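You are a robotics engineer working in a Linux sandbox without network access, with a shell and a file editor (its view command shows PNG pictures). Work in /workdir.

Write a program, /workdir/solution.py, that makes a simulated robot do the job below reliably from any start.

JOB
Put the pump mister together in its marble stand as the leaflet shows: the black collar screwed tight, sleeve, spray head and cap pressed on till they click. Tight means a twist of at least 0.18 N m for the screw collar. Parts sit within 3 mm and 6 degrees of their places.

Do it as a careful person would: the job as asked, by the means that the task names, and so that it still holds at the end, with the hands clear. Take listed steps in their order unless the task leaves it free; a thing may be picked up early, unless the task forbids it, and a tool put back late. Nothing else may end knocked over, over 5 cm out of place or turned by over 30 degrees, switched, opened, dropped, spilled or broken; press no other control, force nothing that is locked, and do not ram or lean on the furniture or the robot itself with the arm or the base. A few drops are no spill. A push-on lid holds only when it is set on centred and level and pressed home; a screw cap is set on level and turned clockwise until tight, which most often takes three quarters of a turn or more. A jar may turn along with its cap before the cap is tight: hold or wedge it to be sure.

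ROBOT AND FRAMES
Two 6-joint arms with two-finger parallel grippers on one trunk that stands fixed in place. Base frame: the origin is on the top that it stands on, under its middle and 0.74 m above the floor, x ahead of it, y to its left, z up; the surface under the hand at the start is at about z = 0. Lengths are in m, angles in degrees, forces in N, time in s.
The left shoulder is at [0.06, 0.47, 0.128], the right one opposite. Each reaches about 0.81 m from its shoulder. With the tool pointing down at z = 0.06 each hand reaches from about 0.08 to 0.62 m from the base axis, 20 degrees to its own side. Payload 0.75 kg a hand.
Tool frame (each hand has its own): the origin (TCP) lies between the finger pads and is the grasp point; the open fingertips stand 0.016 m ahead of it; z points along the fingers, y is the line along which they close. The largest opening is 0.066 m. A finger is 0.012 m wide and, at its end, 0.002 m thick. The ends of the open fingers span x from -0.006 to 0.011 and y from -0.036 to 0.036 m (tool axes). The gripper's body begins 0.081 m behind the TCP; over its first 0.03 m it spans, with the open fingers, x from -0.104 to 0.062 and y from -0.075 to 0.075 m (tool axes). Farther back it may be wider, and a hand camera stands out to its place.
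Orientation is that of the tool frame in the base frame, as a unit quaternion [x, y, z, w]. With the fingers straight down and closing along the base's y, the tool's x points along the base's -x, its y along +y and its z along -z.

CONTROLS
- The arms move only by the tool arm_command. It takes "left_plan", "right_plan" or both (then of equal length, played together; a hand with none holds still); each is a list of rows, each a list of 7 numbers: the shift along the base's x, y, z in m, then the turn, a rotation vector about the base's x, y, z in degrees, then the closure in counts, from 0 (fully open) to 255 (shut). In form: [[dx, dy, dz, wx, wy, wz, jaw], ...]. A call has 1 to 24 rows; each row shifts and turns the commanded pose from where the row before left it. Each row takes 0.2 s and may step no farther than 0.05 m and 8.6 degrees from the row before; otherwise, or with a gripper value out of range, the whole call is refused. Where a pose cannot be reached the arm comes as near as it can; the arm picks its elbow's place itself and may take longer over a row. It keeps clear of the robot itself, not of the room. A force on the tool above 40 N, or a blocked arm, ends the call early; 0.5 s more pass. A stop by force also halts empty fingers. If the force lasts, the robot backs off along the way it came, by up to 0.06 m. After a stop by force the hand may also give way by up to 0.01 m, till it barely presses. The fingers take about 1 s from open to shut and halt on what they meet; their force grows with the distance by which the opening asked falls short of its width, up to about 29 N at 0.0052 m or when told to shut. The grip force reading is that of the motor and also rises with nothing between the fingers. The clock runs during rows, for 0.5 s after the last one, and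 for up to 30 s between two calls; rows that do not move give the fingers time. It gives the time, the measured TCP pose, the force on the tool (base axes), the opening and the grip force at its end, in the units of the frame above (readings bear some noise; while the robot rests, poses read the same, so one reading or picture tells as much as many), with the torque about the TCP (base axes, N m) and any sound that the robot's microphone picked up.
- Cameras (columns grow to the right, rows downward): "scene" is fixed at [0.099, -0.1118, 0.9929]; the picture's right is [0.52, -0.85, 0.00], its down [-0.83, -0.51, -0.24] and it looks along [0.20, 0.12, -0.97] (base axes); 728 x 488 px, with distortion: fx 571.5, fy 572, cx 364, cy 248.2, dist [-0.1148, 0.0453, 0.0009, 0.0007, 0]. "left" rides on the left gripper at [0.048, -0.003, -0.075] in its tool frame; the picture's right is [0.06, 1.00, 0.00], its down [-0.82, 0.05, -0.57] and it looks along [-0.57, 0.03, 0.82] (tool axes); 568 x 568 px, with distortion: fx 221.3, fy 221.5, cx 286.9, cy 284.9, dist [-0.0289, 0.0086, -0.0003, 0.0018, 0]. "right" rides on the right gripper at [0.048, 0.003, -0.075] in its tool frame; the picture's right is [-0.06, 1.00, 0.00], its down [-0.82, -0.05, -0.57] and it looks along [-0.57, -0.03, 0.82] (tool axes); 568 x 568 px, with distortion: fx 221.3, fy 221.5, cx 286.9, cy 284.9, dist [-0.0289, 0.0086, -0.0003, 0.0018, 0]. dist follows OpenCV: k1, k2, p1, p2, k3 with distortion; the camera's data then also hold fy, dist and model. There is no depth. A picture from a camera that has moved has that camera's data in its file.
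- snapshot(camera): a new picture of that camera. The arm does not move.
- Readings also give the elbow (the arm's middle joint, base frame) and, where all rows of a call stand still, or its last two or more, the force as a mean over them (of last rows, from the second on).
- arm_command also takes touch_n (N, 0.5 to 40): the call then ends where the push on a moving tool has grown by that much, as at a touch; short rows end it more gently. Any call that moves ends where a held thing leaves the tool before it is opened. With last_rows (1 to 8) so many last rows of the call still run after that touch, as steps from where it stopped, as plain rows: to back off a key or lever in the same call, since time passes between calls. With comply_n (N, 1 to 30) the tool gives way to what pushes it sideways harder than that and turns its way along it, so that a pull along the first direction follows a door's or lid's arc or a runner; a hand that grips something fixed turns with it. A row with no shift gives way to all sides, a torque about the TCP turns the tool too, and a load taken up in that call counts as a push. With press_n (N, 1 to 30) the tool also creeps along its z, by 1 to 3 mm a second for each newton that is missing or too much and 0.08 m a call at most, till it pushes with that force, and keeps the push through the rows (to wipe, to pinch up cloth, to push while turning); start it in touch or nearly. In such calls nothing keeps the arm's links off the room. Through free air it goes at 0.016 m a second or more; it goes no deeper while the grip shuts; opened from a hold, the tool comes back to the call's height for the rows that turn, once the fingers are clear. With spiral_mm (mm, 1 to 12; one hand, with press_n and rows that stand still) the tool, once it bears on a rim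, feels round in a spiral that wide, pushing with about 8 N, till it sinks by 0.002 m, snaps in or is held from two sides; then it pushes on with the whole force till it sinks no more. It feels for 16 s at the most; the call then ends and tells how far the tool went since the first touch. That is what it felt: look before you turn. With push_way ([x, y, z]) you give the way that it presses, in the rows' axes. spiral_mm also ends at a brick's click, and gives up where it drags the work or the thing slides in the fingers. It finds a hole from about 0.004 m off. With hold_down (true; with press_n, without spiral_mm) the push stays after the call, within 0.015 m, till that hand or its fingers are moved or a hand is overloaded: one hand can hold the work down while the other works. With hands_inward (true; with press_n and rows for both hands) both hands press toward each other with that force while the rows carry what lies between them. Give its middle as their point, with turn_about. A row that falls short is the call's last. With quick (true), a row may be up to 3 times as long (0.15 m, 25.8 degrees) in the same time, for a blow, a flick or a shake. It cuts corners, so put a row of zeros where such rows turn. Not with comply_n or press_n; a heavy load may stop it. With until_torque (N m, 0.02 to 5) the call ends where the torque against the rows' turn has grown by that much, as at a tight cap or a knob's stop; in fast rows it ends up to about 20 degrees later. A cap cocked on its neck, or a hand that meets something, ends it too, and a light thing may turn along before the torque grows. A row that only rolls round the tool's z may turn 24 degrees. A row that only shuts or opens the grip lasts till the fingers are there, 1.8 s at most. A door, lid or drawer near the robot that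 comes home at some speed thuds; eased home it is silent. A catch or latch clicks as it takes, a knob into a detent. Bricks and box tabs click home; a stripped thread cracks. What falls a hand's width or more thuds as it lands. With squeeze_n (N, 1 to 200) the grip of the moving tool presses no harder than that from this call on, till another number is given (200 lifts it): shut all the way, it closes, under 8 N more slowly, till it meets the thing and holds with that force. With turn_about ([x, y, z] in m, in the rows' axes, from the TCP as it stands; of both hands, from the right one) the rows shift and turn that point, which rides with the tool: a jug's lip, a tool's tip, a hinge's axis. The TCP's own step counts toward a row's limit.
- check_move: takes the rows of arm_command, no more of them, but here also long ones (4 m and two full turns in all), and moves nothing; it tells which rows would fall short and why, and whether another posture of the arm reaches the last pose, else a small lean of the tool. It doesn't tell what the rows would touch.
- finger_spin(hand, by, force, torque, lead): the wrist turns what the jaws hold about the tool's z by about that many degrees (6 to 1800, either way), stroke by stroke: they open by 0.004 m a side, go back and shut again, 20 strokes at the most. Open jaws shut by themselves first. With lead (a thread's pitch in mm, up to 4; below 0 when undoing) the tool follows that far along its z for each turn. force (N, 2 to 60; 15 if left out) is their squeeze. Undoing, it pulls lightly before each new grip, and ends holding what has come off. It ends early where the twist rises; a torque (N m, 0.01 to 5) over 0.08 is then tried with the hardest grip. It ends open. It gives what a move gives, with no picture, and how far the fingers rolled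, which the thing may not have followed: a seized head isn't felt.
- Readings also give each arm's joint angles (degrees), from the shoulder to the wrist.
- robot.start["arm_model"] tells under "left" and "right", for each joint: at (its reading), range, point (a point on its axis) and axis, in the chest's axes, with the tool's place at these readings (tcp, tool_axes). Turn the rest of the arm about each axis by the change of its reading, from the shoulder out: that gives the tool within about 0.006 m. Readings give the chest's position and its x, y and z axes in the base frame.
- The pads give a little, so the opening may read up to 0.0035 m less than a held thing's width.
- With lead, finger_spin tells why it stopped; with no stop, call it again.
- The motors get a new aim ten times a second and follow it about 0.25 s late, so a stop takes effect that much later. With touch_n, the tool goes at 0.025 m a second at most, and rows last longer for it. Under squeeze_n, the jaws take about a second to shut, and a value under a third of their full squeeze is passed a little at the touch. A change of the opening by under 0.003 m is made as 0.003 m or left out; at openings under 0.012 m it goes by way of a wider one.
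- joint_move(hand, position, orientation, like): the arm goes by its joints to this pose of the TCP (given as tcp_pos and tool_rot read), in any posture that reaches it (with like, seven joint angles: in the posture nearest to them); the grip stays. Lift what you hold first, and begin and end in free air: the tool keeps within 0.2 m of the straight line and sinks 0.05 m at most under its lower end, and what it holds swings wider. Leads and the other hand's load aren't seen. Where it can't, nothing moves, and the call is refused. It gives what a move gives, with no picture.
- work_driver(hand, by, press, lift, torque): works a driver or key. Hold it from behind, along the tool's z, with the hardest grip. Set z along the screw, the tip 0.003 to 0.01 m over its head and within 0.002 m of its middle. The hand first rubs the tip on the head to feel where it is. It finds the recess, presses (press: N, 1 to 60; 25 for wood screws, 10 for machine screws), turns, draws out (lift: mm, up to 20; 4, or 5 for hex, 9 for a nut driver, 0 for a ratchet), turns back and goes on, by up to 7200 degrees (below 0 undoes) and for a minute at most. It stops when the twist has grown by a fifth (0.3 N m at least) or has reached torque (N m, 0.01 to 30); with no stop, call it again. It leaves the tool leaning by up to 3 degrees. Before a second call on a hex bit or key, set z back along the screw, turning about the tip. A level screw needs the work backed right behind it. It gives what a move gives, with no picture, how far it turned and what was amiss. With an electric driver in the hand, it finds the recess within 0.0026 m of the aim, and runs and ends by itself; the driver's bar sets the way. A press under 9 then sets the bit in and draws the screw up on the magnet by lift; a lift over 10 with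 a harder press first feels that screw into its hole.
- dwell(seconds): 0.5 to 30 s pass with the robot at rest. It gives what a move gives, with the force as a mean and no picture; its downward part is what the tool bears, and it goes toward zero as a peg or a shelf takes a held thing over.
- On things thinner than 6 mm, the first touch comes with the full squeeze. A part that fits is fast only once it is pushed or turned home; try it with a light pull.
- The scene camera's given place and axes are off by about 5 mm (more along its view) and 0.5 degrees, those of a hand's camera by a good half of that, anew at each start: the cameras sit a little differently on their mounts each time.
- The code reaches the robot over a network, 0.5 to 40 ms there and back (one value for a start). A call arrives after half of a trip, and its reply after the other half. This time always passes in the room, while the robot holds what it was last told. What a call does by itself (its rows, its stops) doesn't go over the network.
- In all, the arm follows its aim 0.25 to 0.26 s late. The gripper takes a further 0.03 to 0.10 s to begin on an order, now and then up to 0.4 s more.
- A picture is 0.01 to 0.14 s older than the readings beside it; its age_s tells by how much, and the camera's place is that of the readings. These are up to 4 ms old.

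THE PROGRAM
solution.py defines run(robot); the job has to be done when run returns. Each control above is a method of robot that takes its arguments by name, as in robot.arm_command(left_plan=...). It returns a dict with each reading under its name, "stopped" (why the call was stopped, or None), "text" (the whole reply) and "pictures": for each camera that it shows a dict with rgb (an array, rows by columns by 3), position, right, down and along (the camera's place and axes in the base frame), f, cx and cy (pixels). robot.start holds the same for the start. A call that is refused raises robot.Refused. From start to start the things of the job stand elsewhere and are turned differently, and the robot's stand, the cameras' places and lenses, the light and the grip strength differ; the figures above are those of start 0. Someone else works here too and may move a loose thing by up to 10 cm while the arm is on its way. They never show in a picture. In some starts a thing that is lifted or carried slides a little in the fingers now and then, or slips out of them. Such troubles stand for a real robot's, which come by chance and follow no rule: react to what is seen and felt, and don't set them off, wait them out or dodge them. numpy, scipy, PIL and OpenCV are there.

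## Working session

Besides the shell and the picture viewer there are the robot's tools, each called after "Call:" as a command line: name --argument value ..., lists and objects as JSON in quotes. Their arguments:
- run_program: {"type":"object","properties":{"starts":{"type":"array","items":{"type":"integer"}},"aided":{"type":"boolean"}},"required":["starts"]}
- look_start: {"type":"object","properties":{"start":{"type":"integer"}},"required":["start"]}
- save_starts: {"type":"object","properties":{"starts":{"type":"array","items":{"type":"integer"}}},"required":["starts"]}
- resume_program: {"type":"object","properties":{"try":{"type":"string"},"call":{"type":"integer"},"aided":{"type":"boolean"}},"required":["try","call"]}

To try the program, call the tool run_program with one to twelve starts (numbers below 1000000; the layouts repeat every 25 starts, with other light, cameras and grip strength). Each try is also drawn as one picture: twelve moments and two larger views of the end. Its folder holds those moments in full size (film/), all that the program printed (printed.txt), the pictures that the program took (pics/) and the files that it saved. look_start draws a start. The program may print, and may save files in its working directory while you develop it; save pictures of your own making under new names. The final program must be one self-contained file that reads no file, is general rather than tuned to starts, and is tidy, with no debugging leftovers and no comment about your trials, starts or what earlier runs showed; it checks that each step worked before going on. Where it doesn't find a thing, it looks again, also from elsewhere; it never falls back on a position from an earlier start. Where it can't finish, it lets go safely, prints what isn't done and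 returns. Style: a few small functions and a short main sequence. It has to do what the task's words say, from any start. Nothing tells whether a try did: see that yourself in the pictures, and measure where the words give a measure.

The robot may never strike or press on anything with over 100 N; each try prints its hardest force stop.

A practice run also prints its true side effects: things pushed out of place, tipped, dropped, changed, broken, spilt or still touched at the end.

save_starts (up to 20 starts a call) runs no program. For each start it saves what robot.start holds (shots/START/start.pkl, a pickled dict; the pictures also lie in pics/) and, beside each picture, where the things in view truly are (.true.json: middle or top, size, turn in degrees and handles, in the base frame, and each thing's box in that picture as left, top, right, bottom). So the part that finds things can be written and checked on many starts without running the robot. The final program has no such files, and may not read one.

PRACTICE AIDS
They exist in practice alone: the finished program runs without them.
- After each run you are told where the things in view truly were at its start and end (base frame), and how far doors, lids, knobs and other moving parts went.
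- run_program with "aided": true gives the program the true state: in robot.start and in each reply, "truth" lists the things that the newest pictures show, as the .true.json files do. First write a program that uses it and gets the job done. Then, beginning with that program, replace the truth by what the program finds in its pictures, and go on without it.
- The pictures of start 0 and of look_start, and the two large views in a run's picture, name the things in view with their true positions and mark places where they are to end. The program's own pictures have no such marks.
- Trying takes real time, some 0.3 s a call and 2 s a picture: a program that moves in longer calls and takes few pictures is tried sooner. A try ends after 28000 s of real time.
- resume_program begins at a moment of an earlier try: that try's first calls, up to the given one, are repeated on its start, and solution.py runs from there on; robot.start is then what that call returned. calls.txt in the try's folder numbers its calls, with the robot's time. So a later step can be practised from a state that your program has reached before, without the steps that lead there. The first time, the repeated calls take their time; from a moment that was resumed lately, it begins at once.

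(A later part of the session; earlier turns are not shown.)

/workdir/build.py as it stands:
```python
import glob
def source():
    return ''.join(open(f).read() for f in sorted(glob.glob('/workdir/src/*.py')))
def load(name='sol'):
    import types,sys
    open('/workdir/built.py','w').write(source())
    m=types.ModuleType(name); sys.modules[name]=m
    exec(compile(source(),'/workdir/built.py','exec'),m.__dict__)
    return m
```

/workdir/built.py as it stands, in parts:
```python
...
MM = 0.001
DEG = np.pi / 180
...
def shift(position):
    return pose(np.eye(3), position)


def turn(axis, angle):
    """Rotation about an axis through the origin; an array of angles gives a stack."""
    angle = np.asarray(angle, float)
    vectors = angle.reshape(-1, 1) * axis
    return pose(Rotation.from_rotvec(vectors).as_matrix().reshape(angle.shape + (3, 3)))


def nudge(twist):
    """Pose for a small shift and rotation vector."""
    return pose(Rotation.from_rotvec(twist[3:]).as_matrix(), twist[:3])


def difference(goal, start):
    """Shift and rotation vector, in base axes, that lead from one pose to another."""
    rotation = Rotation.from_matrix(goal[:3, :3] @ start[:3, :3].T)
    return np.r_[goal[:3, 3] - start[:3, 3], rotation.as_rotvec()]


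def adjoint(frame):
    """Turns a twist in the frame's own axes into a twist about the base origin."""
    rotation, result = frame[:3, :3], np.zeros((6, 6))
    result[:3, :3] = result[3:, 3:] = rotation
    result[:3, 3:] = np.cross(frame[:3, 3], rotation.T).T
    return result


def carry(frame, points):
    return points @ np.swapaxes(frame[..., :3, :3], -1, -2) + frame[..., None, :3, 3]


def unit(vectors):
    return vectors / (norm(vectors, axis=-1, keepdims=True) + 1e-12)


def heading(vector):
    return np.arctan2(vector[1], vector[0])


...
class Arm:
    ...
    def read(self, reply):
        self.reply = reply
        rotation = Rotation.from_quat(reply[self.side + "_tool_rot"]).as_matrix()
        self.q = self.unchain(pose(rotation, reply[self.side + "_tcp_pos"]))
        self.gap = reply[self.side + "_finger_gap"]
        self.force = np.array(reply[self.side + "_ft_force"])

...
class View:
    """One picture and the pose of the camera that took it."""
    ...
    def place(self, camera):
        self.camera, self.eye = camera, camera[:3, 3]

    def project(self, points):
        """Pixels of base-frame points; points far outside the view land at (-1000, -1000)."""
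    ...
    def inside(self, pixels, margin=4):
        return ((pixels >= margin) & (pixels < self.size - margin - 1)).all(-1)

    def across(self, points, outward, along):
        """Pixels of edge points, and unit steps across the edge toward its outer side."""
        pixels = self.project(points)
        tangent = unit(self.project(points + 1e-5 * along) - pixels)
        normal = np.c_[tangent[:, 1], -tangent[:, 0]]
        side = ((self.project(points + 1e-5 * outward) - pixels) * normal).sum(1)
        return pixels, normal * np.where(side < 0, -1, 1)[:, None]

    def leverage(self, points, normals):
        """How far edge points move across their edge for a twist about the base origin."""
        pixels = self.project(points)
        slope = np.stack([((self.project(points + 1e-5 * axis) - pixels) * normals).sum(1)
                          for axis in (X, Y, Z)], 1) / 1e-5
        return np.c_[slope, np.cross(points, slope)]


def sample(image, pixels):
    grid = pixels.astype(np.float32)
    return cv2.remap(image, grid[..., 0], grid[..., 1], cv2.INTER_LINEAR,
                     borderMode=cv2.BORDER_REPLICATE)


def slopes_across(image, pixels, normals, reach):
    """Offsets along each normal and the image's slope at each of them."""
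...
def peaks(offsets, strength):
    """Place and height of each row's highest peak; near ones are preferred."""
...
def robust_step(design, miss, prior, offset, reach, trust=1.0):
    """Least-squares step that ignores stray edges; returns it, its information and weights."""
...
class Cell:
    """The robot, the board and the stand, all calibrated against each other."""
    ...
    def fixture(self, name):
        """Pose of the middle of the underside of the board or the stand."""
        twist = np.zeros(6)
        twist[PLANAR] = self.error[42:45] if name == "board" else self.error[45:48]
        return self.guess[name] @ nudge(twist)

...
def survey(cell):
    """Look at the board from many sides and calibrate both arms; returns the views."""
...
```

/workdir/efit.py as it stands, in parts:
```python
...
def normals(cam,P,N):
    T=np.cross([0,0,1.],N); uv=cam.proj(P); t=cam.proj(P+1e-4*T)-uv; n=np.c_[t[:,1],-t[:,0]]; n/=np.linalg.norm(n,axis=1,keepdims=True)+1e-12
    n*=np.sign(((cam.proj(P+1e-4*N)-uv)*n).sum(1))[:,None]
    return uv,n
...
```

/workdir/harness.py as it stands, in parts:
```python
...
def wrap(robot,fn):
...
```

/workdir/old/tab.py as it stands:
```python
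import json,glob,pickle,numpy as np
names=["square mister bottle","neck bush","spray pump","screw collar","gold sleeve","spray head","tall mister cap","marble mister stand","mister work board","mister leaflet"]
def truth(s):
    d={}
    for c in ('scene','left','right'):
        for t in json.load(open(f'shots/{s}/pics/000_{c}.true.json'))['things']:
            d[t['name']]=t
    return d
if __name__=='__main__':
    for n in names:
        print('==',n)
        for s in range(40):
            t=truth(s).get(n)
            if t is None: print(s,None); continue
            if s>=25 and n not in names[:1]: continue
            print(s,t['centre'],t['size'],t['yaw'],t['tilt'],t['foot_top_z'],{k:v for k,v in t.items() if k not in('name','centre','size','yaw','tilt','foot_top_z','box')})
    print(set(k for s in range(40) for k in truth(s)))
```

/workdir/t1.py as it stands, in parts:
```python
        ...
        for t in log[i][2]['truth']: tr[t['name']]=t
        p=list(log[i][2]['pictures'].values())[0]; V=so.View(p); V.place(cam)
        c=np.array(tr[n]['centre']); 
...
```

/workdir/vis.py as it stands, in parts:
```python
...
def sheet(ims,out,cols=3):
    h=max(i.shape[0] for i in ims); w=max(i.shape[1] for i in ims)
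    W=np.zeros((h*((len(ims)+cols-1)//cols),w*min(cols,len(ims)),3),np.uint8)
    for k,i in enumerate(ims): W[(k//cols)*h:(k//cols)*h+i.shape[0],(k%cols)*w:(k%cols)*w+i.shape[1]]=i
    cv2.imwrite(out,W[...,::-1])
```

View /workdir/v/008_start0.png

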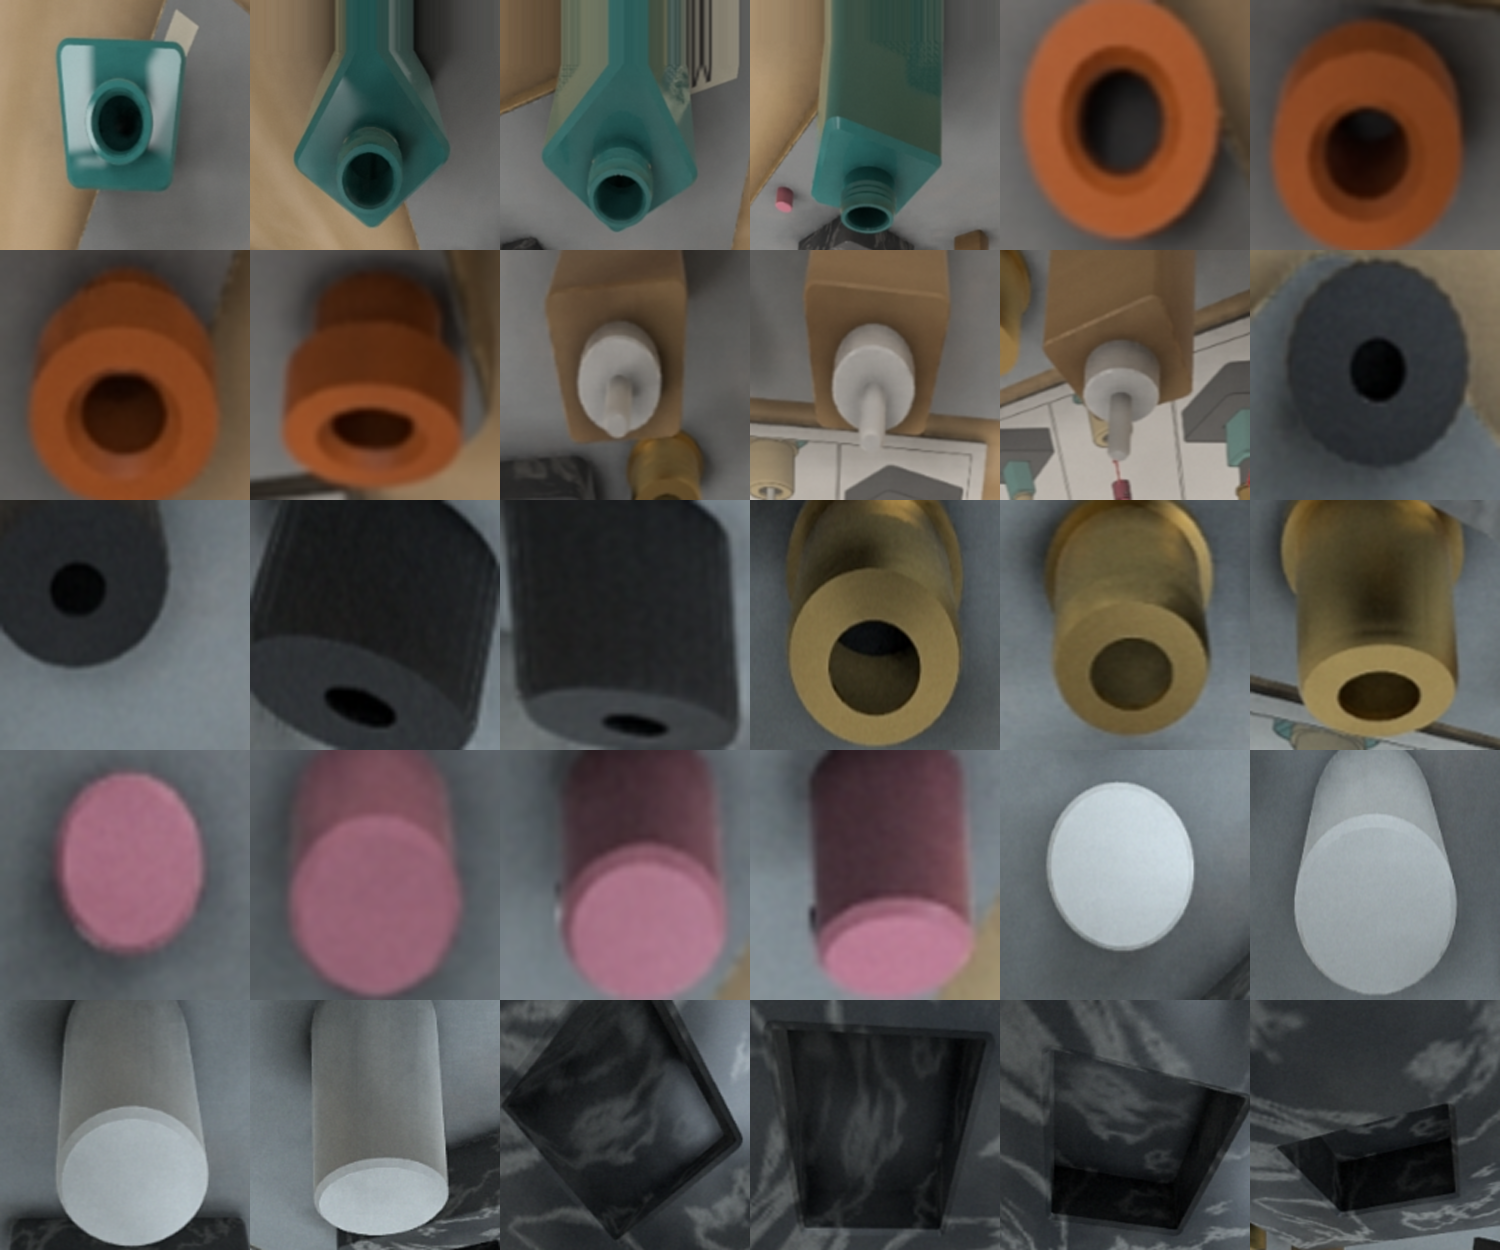

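View /workdir/v/008_start11.png

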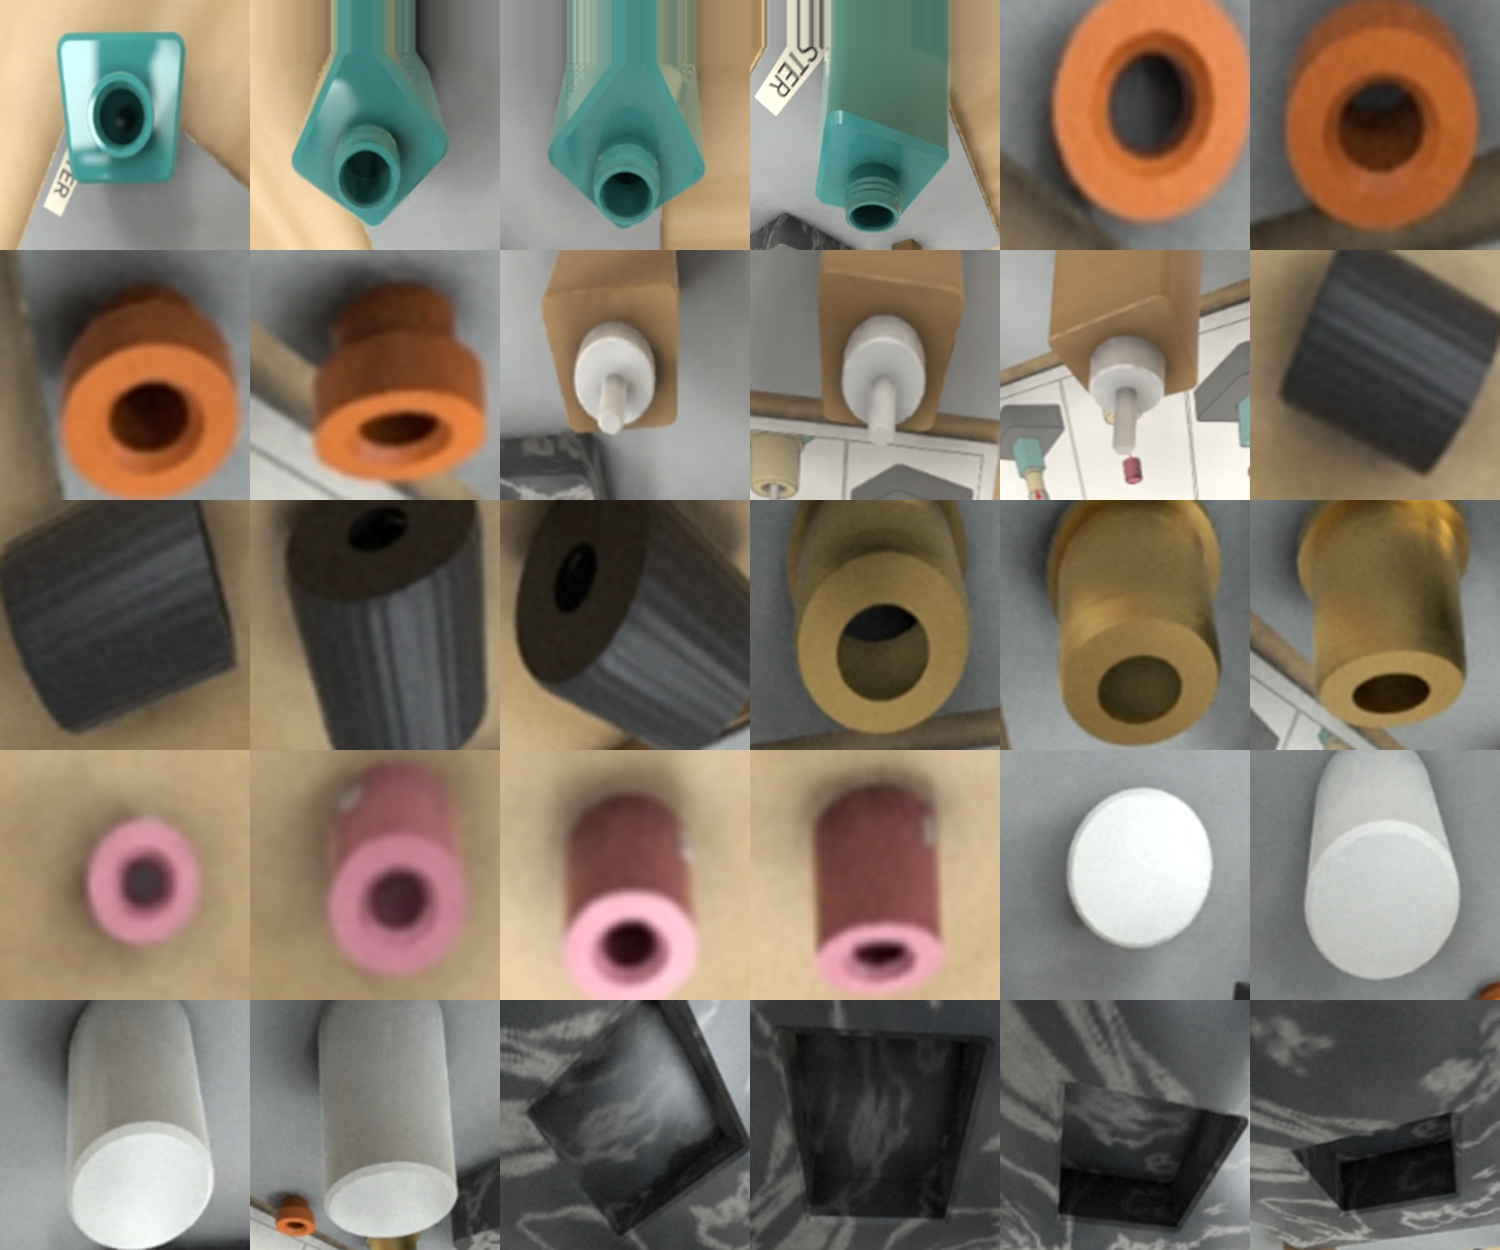

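```bash
cd /workdir; cat > t2.py <<'E'
import build,pickle,numpy as np,time,cv2,harness,vis,os,sys
from scipy.optimize import minimize
S=build.load(); globals().update(S.__dict__)
np.set_printoptions(precision=2,suppress=True,linewidth=160)
def load(run):
    v,st,b=pickle.load(open(f'runs/{run}/close.pkl','rb')); log=pickle.load(open(f'runs/{run}/log.pkl','rb')); out={}
    for n,i,cam,tool in v:
        tr={t['name']:t for t in log[i][2]['truth']}
        V=View(list(log[i][2]['pictures'].values())[0]); V.place(cam)
        V.gx=cv2.Sobel(V.rgb,-1,1,0)/8; V.gy=cv2.Sobel(V.rgb,-1,0,1)/8
        if n in tr: out.setdefault(n,[]).append((V,tr[n],carry(b,np.array(tr[n]['centre'])-[.35,-.06,0])[0],heading(b[:3,0])))
    return out
def ringmap(views,c,rs,zs,square=None):
    a=np.linspace(0,2*np.pi,60,endpoint=False); N=np.c_[np.cos(a),np.sin(a),0*a]; T=np.cross(Z,N)
    if square is not None:
        o=np.repeat([X,Y,-X,-Y],15,0); T=np.cross(Z,o); N=o+T*np.tile(np.linspace(-.75,.75,15),4)[:,None]
        R=turn(Z,square)[:3,:3]; N=N@R.T; T=T@R.T
    P=np.r_[c[:2],0]+rs[None,:,None,None]*N+zs[:,None,None,None]*Z
    tot=0
    for V in views:
        px=V.project(P); t=unit(V.project(P+1e-5*T)-px); sh=px.shape
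        q=px.reshape(-1,sh[2],2)
        g=sample(V.gx,q).reshape(sh[:3]+(3,))*t[...,1:2]-sample(V.gy,q).reshape(sh[:3]+(3,))*t[...,0:1]
        l=sample(V.light,q).reshape(sh[:3])
        tot=tot+(np.minimum(norm(g,axis=-1)/(l+15),.12)*V.inside(px)).mean(-1)
    return tot/len(views)
if __name__=='__main__' or True:
  ims=[]
  for run in ('008_start0','008_start11'):
    D=load(run)
    for n,top,r0 in (("square mister bottle",.099,.009),("neck bush",.028,.0115),("spray pump",.106,.01),("screw collar",.042,.0145),("gold sleeve",.048,.009),("spray head",None,.007),("tall mister cap",.069,.0185),("marble mister stand",.048,.0225),('bottle sq',0,0)):
        sq=None
        if n=='bottle sq': L=D["square mister bottle"]; sq=L[0][1]['yaw']*DEG+L[0][3]; c=cb
        else: L=D[n]; c=L[-1][2].copy()
        if n=='screw collar' and run.endswith('11'): ims.append(np.zeros((10,10,3),np.uint8)); continue
        vs=[v for v,t,p,_ in L if norm(p-L[-1][2])<.003]; t=L[-1][1]; z0,z1=t['foot_top_z']; top=top or z1
        if 'stand' in n: sq=L[0][3]
        if n!='bottle sq':
            rs=r0+np.arange(-2,2.1,.25)*MM; zs=top+np.arange(-2,2.1,.5)*MM
            r=minimize(lambda x:-ringmap(vs,c+np.r_[x,0]*MM,rs,zs,sq).max(),[0,0],method='Nelder-Mead',options=dict(initial_simplex=[[0,0],[.7,0],[0,.7]],xatol=.03))
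            c=c+np.r_[r.x,0]*MM; print(n,r.x)
        if n=="square mister bottle": cb=c
        zs=z1+np.arange(3,-42,-.25)*MM; rs=np.arange(0.25,27,.25)*MM
        M=ringmap(vs,c,rs,zs,sq)
        from scipy.ndimage import maximum_filter
        pk=np.argwhere((M==maximum_filter(M,7))&(M>.55*M.max()))
        print('   ',n,sorted([(round(float(M[i,j]*100),1),round(float((zs[i]-z0)*1000),2),round(float(rs[j]*1000),2)) for i,j in pk],reverse=True)[:8])
        im=cv2.resize((M/M.max()*255).astype(np.uint8),None,fx=1.6,fy=2.4,interpolation=cv2.INTER_CUBIC)
        ims.append(cv2.applyColorMap(im,cv2.COLORMAP_TURBO)[...,::-1])
  vis.sheet(ims,'v/a.png',9)
E
python3 t2.py; python3 -c "
from tab import *
for s in (14,19,3,7,16): print(s,[truth(s).get(n) for n in ('square mister bottle','spray head')])"
```

```text
square mister bottle [-1.01  0.69]
    square mister bottle [(12.0, 88.5, 8.0), (9.4, 83.0, 0.25), (9.3, 77.5, 0.25), (8.8, 76.25, 0.25), (8.3, 82.0, 0.25), (8.0, 86.5, 10.25), (8.0, 85.25, 10.75), (7.8, 83.75, 8.75)]
neck bush [0.05 0.57]
    neck bush [(12.0, 16.0, 4.5), (12.0, 15.75, 5.0), (12.0, 15.75, 4.75), (12.0, 15.75, 4.5), (12.0, 15.5, 5.25), (12.0, 15.5, 5.0), (12.0, 15.5, 4.75), (12.0, 15.5, 4.5)]
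spray pump [-0.75  0.46]
    spray pump [(10.4, 90.0, 10.0), (7.9, 86.0, 10.75), (7.4, 83.0, 10.0), (6.0, 105.25, 3.0)]
screw collar [-0.19  1.15]
    screw collar [(12.0, 30.5, 4.25), (12.0, 30.5, 4.0), (12.0, 30.25, 4.5), (12.0, 30.25, 4.25), (12.0, 30.25, 4.0), (12.0, 30.25, 3.75), (12.0, 30.0, 4.5), (12.0, 30.0, 4.25)]
gold sleeve [0. 0.]
    gold sleeve [(12.0, 36.5, 8.75), (12.0, 36.25, 8.75), (10.7, 36.25, 16.25), (8.8, 23.25, 1.0), (8.0, 30.5, 0.25), (7.6, 29.75, 1.25), (7.5, 5.0, 20.0), (7.1, 17.75, 0.25)]
spray head [-0.54 -0.73]
    spray head [(11.0, 16.0, 7.5), (8.1, 1.5, 7.75), (7.4, 8.0, 7.75), (6.7, 10.5, 7.75)]
tall mister cap [-0.78  0.16]
    tall mister cap [(10.9, 56.0, 20.25)]
marble mister stand [-0.73  0.13]
    marble mister stand [(11.1, 34.75, 22.75), (10.2, 36.75, 22.25), (8.8, 36.75, 23.75), (7.2, 30.0, 24.25), (7.0, 13.5, 22.75), (6.9, 38.75, 18.75), (6.9, 15.0, 1.75), (6.6, 25.5, 24.75)]
    bottle sq [(10.7, 88.5, 7.75), (10.3, 83.0, 0.25), (9.7, 77.25, 0.25), (9.5, 76.25, 0.25), (8.8, 72.25, 21.75), (7.5, 74.75, 20.25), (7.2, 85.75, 0.25), (7.2, 73.25, 0.25)]
square mister bottle [-0.7  0.7]
    square mister bottle [(12.0, 89.25, 8.25), (12.0, 89.0, 8.25), (8.4, 71.0, 0.25), (8.3, 77.25, 0.25), (8.3, 76.25, 0.25), (8.2, 83.0, 0.25), (7.7, 83.0, 12.25), (7.6, 71.75, 8.25)]
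neck bush [-0.33  0.1 ]
    neck bush [(12.0, 17.0, 11.5), (12.0, 16.75, 11.5), (12.0, 15.75, 5.0), (12.0, 15.75, 4.75), (12.0, 15.5, 5.25), (12.0, 15.5, 5.0), (12.0, 15.5, 4.75), (12.0, 15.25, 5.0)]
spray pump [0.07 0.44]
    spray pump [(9.9, 89.0, 10.0), (7.5, 82.0, 10.0), (7.4, 84.5, 10.75), (6.8, 64.5, 0.25), (6.6, 87.5, 0.25), (6.2, 104.25, 3.25), (6.2, 89.0, 2.5)]
gold sleeve [0. 0.]
    gold sleeve [(12.0, 36.25, 8.75), (12.0, 36.0, 8.75), (12.0, 35.75, 9.0), (12.0, 35.75, 8.75), (12.0, 35.5, 8.75), (10.8, 35.75, 16.5), (8.1, 4.75, 20.25), (8.0, 29.75, 0.5)]
spray head [-0.09 -0.16]
    spray head [(12.0, 16.75, 3.5), (12.0, 16.5, 3.5), (12.0, 16.5, 3.25), (12.0, 16.5, 3.0), (12.0, 16.25, 3.5), (12.0, 16.25, 3.25), (12.0, 16.25, 3.0), (12.0, 16.25, 2.75)]
tall mister cap [-0.3   0.26]
    tall mister cap [(11.1, 56.25, 20.25), (8.8, 58.25, 19.0)]
marble mister stand [-0.22  0.42]
    marble mister stand [(11.2, 35.0, 22.25), (8.1, 32.0, 25.0), (7.5, 39.0, 18.25), (7.3, 30.0, 23.75), (7.0, 30.5, 25.25), (6.9, 25.5, 24.25), (6.8, 25.75, 0.25), (6.7, 38.75, 16.5)]
    bottle sq [(10.8, 88.75, 7.5), (9.0, 71.0, 0.25), (8.6, 83.0, 0.25), (8.5, 72.25, 21.75), (8.4, 77.25, 0.25), (8.4, 76.25, 0.25), (7.2, 74.75, 1.75), (7.1, 73.0, 1.75)]Traceback (most recent call last):
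  File "<string>", line 2, in <module>
    from tab import *
ModuleNotFoundError: No module named 'tab'
```

View /workdir/v/a.png

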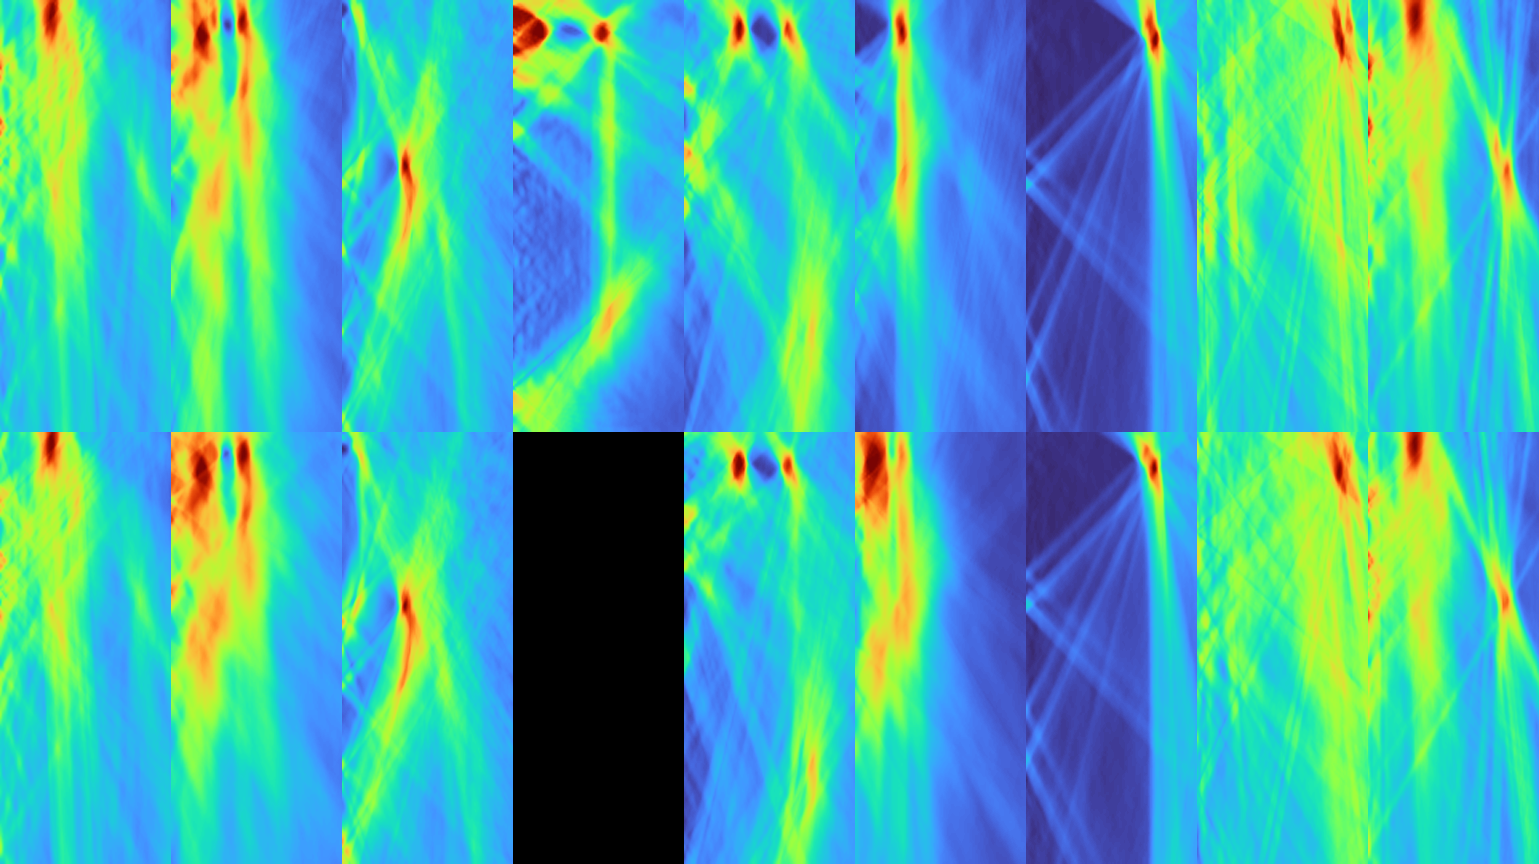

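```bash
cd /workdir; mv old/tab.py .; python3 -c "
from tab import *
for s in (14,19,3,7,16): print(s,[{k:v for k,v in truth(s).get(n,{}).items() if k not in('box','name')} for n in ('square mister bottle','spray head')])"
cat > src/e_shape.py <<'E'


# ---------------------------------------------------------------- shapes and their edges

def section(height, width, corner=None, count=48):
    """Points round a circle, or round a square with rounded corners, and their normals."""
    outward = turn(Z, (np.arange(count) + 0.5) * 2 * np.pi / count)[:, :3, 0]
    corner = width if corner is None else corner
    points = (width - corner) * np.clip(2.2 * outward, -1, 1) + corner * outward + height * Z
    return points, outward


class Shape:
    """A solid of stacked sections, each given as height, half width and corner radius in mm."""

    def __init__(self, outline, holes=()):
        self.outline = np.array([(*row, row[1])[:3] for row in outline]) * MM
        self.height, self.radius = self.outline[-1, 0], self.outline[:, 1].max()
        self.square = bool((self.outline[:, 1] > self.outline[:, 2]).any())
        self.middle = Z * self.height / 2
        rings = [section(*row) for row in self.outline] + [section(*np.array(row) * MM) for row in holes]
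        self.points, self.outward = map(np.concatenate, zip(*rings))
        self.along = np.concatenate([unit(np.roll(p, -1, 0) - np.roll(p, 1, 0)) for p, _ in rings])
        self.hole = np.arange(len(self.points)) >= 48 * len(outline)
        self.walls = [section(height, *low[1:]) for low, high in zip(self.outline, self.outline[1:])
                      if low[1] == high[1] for height in np.arange(low[0] + MM, high[0] - MM, 1.5 * MM)]
        self.walls = np.array(self.walls).swapaxes(0, 1)

    def distance(self, points):
        """Roughly how far points in the shape's own frame lie outside it."""
        heights, z = self.outline[:, 0], points[..., 2]
        width, corner = (np.interp(z, heights, self.outline[:, k]) for k in (1, 2))
        beyond = np.maximum(np.abs(points[..., :2]) - (width - corner)[..., None], 0)
        return np.maximum(norm(beyond, axis=-1) - corner, np.maximum(-z, z - self.height))

    def crosses(self, starts, rays):
        """Which rays, in the shape's own frame, pass through it ahead of their start."""
        size = norm([self.height / 2, 1.42 * self.radius])
        closest = ((self.middle - starts) * rays).sum(1)
        lengths = np.maximum(closest[:, None] + np.linspace(-size, size, 40), 1.5 * MM)
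        return (self.distance(starts[:, None] + lengths[..., None] * rays[:, None]) < -0.15 * MM).any(1)

    def edges(self, eye):
        """Rims and sides seen from a point: places, normals, directions, and which are outline."""
        points, outward = self.walls
        rays = points - eye
        bearing = np.arctan2(np.cross(-eye, rays)[..., 2], rays[..., :2] @ -eye[:2])
        pick = np.tile(np.arange(len(points)), 2), np.r_[bearing.argmin(1), bearing.argmax(1)]
        points, outward = np.r_[self.points, points[pick]], np.r_[self.outward, outward[pick]]
        along = np.r_[self.along, np.tile(Z, (len(pick[0]), 1))]
        hole = np.r_[self.hole, np.zeros(len(pick[0]), bool)]
        rays = unit(eye - points)
        seen = ~self.crosses(points, rays)
        outline = ~self.crosses(points + 0.8 * MM * outward - 0.1 * rays, rays) & ~hole
        return points[seen], outward[seen], along[seen], outline[seen], hole[seen]


SHAPES = {
    "stand": Shape([(0, 60, 8), (36, 60, 8)], [(35.5, 23, 1)]),
    "holder": Shape([(0, 15, 2), (86, 15, 2)]),
    "bottle": Shape([(0, 22, 4), (72, 22, 4), (75, 10.5), (87, 10.5)], [(87, 8.3)]),
    "bush": Shape([(0, 8), (8, 8), (8, 11.5), (16, 11.5)], [(15.6, 5)]),
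    "pump": Shape([(0, 2), (60, 2), (60, 4.5), (81, 4.5), (81, 10), (88.5, 10), (88.5, 2.8), (104, 2.8)]),
    "collar": Shape([(0, 14.5), (30, 14.5)], [(0, 12), (30, 4.3)]),
    "sleeve": Shape([(0, 20), (5, 20), (5, 16.4), (36, 16.4)], [(0, 15), (36, 8.75)]),
    "head": Shape([(0, 7.4), (16, 7.4)], [(0, 3.3)]),
    "cap": Shape([(0, 20), (56, 20), (57, 19)], [(0, 17)]),
}
E
cat > t3.py <<'E'
exec(open('t2.py').read().split("if __name__")[0])
NAMES={'bottle':"square mister bottle",'bush':"neck bush",'pump':"spray pump",'collar':"screw collar",'sleeve':"gold sleeve",'head':"spray head",'cap':"tall mister cap",'stand':"marble mister stand"}
def fit(sh,T,views,reaches,doubt):
    for reach in reaches:
        A=[];b=[]
        for V in views:
            p,o,t,ol,h=sh.edges(carry(inv(T),V.eye)[0]); R=T[:3,:3]; P=carry(T,p)
            px,n=V.across(P,o@R.T,t@R.T); off,sl=slopes_across(V.rgb,px,n,reach)
            o_,st=peaks(off,norm(sl,axis=-1)); g=V.inside(px)&(st>2.5)
            A.append((V.leverage(P,n)@adjoint(shift(carry(T,sh.middle)[0])))[g]); b.append(o_[g])
        step,_,w=robust_step(np.concatenate(A),np.concatenate(b),np.diag(doubt**-2.),np.zeros(6),reach)
        c=carry(T,sh.middle)[0]; T=shift(c)@nudge(step)@shift(-c)@T
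    return T
def overlay(sh,T,V,size=300,c=None,h=None,rgb=None):
    c=carry(T,sh.middle)[0] if c is None else c
    u=V.project(c); h=h or int(max(15,221*max(sh.height,2*sh.radius)*.85/np.linalg.norm(c-V.eye)))
    u=np.round(u); im=cv2.resize(cv2.getRectSubPix(V.rgb,(2*h+1,2*h+1),tuple(u)),(size,size),interpolation=cv2.INTER_CUBIC)
    im=(255*np.clip(im/255,0,1)**.7).astype(np.uint8)
    p,o,t,ol,ho=sh.edges(carry(inv(T),V.eye)[0]); px=(V.project(carry(T,p))-u+h+.5)*size/(2*h+1)-.5
    for q,a,b in zip(px,ol,ho): cv2.circle(im,tuple(int(round(x)) for x in q),1,(0,255,0) if a else (0,255,255) if b else (255,0,0),-1)
    return im
if __name__!='x':
  ims=[]
  D=load('008_start11')
  for k,n in NAMES.items():
    L=D[n]; sh=SHAPES[k]; t=L[-1][1]; c=L[-1][2].copy(); c[2]=t['foot_top_z'][0]
    T=shift(c)@turn(Z,t['yaw']*DEG+L[0][3])
    if k=='head': T=T@shift(Z*.016)@turn(X,np.pi)
    if k=='collar': T=shift(L[-1][2])@turn(Z,t['yaw']*DEG+np.pi)@turn(Y,np.pi/2)@shift(-sh.middle)
    vs=[l[0] for l in L]
    T2=fit(sh,T,vs,(4,3,2,2),np.r_[[2*MM]*3,[2*DEG]*3]); d=difference(T2,T); print(k,d[:3]/MM,d[3:]/DEG)
    for V in vs[-3:]: ims.append(overlay(sh,T2,V,260,*((carry(T2,Z*.085)[0],45) if k=='pump' else (carry(T2,Z*.07)[0],80) if k=='bottle' else ())))
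  vis.sheet(ims,'v/a.png',6)
E
python3 t3.py
```

```text
14 [{'centre': [0.322, 0.208, 0.048], 'size': [0.044, 0.044, 0.087], 'yaw': 129.0, 'tilt': 17, 'foot_top_z': [0.0, 0.096]}, {'centre': [0.312, 0.062, 0.02], 'size': [0.015, 0.015, 0.016], 'yaw': 60.0, 'tilt': 0, 'foot_top_z': [0.012, 0.028]}]
19 [{'centre': [0.337, 0.208, 0.048], 'size': [0.044, 0.044, 0.087], 'yaw': -41.0, 'tilt': 16, 'foot_top_z': [0.0, 0.095]}, {'centre': [0.197, -0.248, 0.008], 'size': [0.015, 0.015, 0.016], 'yaw': -142.0, 'tilt': 0, 'foot_top_z': [0.0, 0.016]}]
3 [{'centre': [0.15, 0.066, 0.022], 'size': [0.044, 0.044, 0.087], 'yaw': 24.0, 'tilt': 90, 'foot_top_z': [0.0, 0.044]}, {'centre': [0.269, -0.218, 0.02], 'size': [0.015, 0.015, 0.016], 'yaw': -54.0, 'tilt': 0, 'foot_top_z': [0.012, 0.028]}]
7 [{'centre': [0.124, 0.032, 0.022], 'size': [0.044, 0.044, 0.087], 'yaw': -137.0, 'tilt': 90, 'foot_top_z': [0.0, 0.044]}, {'centre': [0.384, -0.337, 0.008], 'size': [0.015, 0.015, 0.016], 'yaw': 43.0, 'tilt': 0, 'foot_top_z': [0.0, 0.016]}]
16 [{'centre': [0.297, 0.199, 0.044], 'size': [0.044, 0.044, 0.087], 'yaw': -99.0, 'tilt': 0, 'foot_top_z': [0.0, 0.087]}, {'centre': [0.239, -0.348, 0.007], 'size': [0.015, 0.015, 0.016], 'yaw': -173.0, 'tilt': 90, 'foot_top_z': [-0.001, 0.016]}]
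bottle [-1.38  0.14  1.59] [0.02 0.66 1.89]
bush [-0.81 -0.19  0.53] [-1.05  1.09  0.04]
pump [ 0.16 -0.82  1.23] [-1.06 -0.26 -0.16]
collar [0.79 0.93 0.14] [ 0.25  0.21 -1.48]
sleeve [ 0.06  0.11 -0.47] [-0.31 -0.3   0.15]
head [ 0.46 -0.21  0.8 ] [ 2.12 -0.56 -0.03]
cap [-0.03  0.16  0.39] [-0.07 -0.35 -0.71]
stand [-0.92 -0.09  0.28] [ 0.1  -0.23 -0.01]
```

View /workdir/v/a.png

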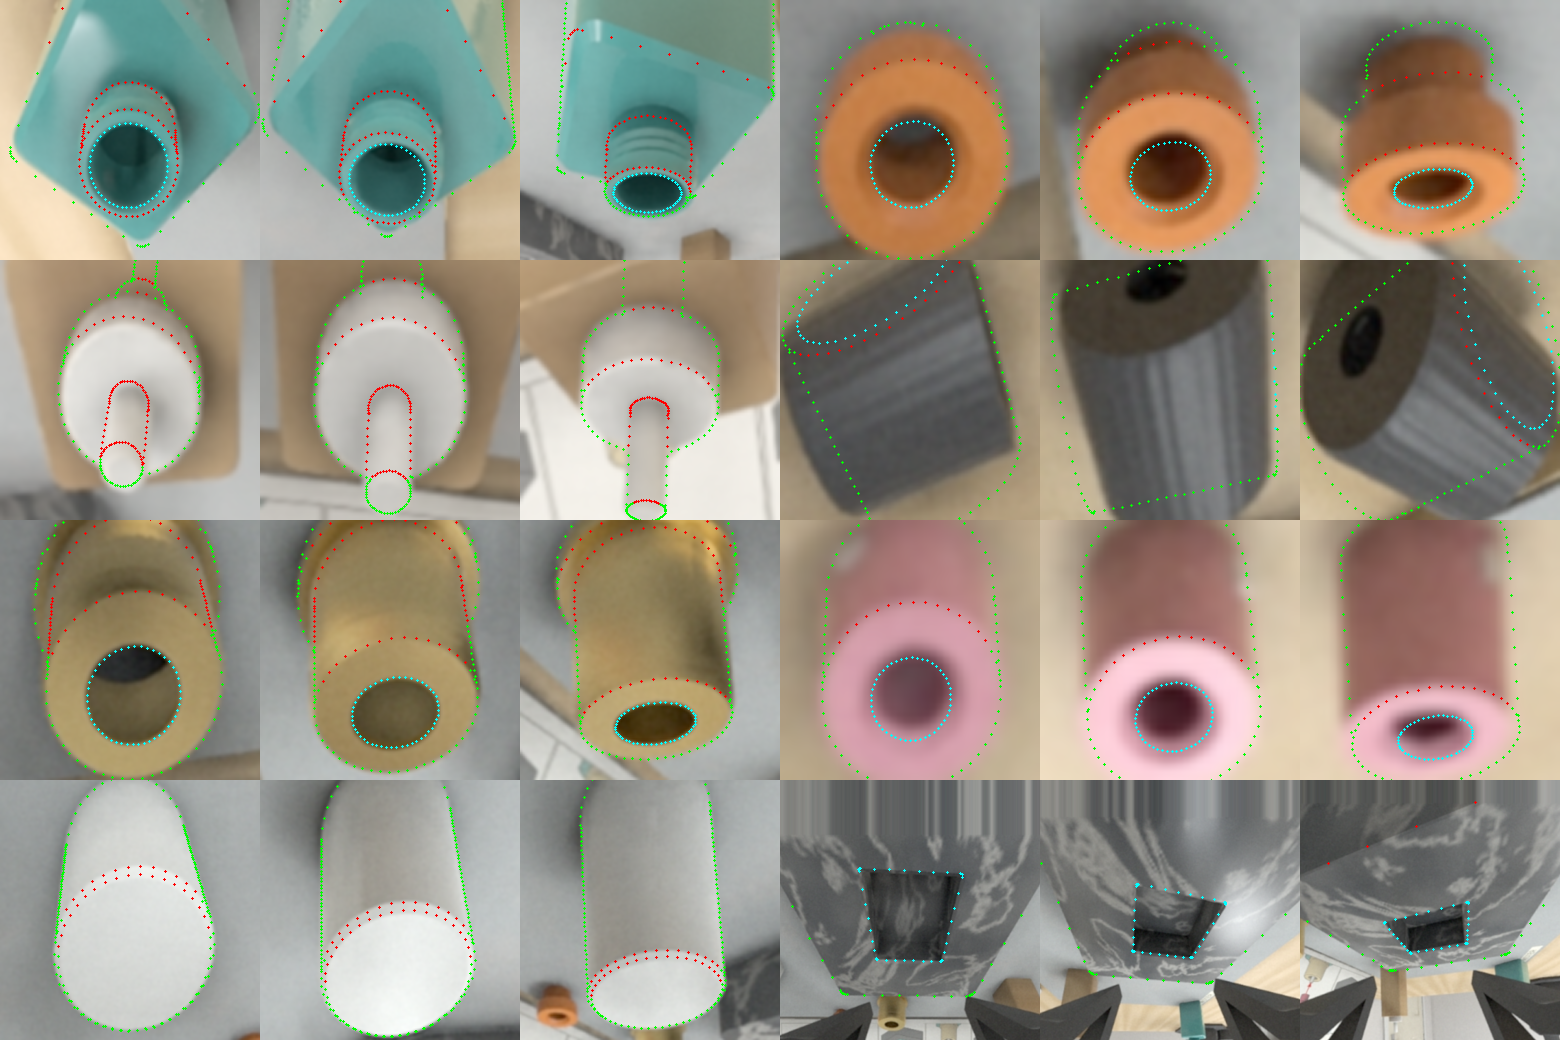

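```bash
cd /workdir; cat > solution.py <<'E'
import sys; sys.path.insert(0,'/workdir')
import harness, build, pickle
S=build.load(); globals().update({k:v for k,v in S.__dict__.items() if not k.startswith('__')})
def main(robot):
    cell=Cell(robot)
    views=survey(cell)
    for n in('board','stand'): print(n,cell.fixture(n)[:3,3]/MM,heading(cell.fixture(n)[:3,0])/DEG)
def run(robot):
    np.set_printoptions(precision=2,suppress=True,linewidth=160)
    harness.wrap(robot,main)
E
```

```text
(no output)
```

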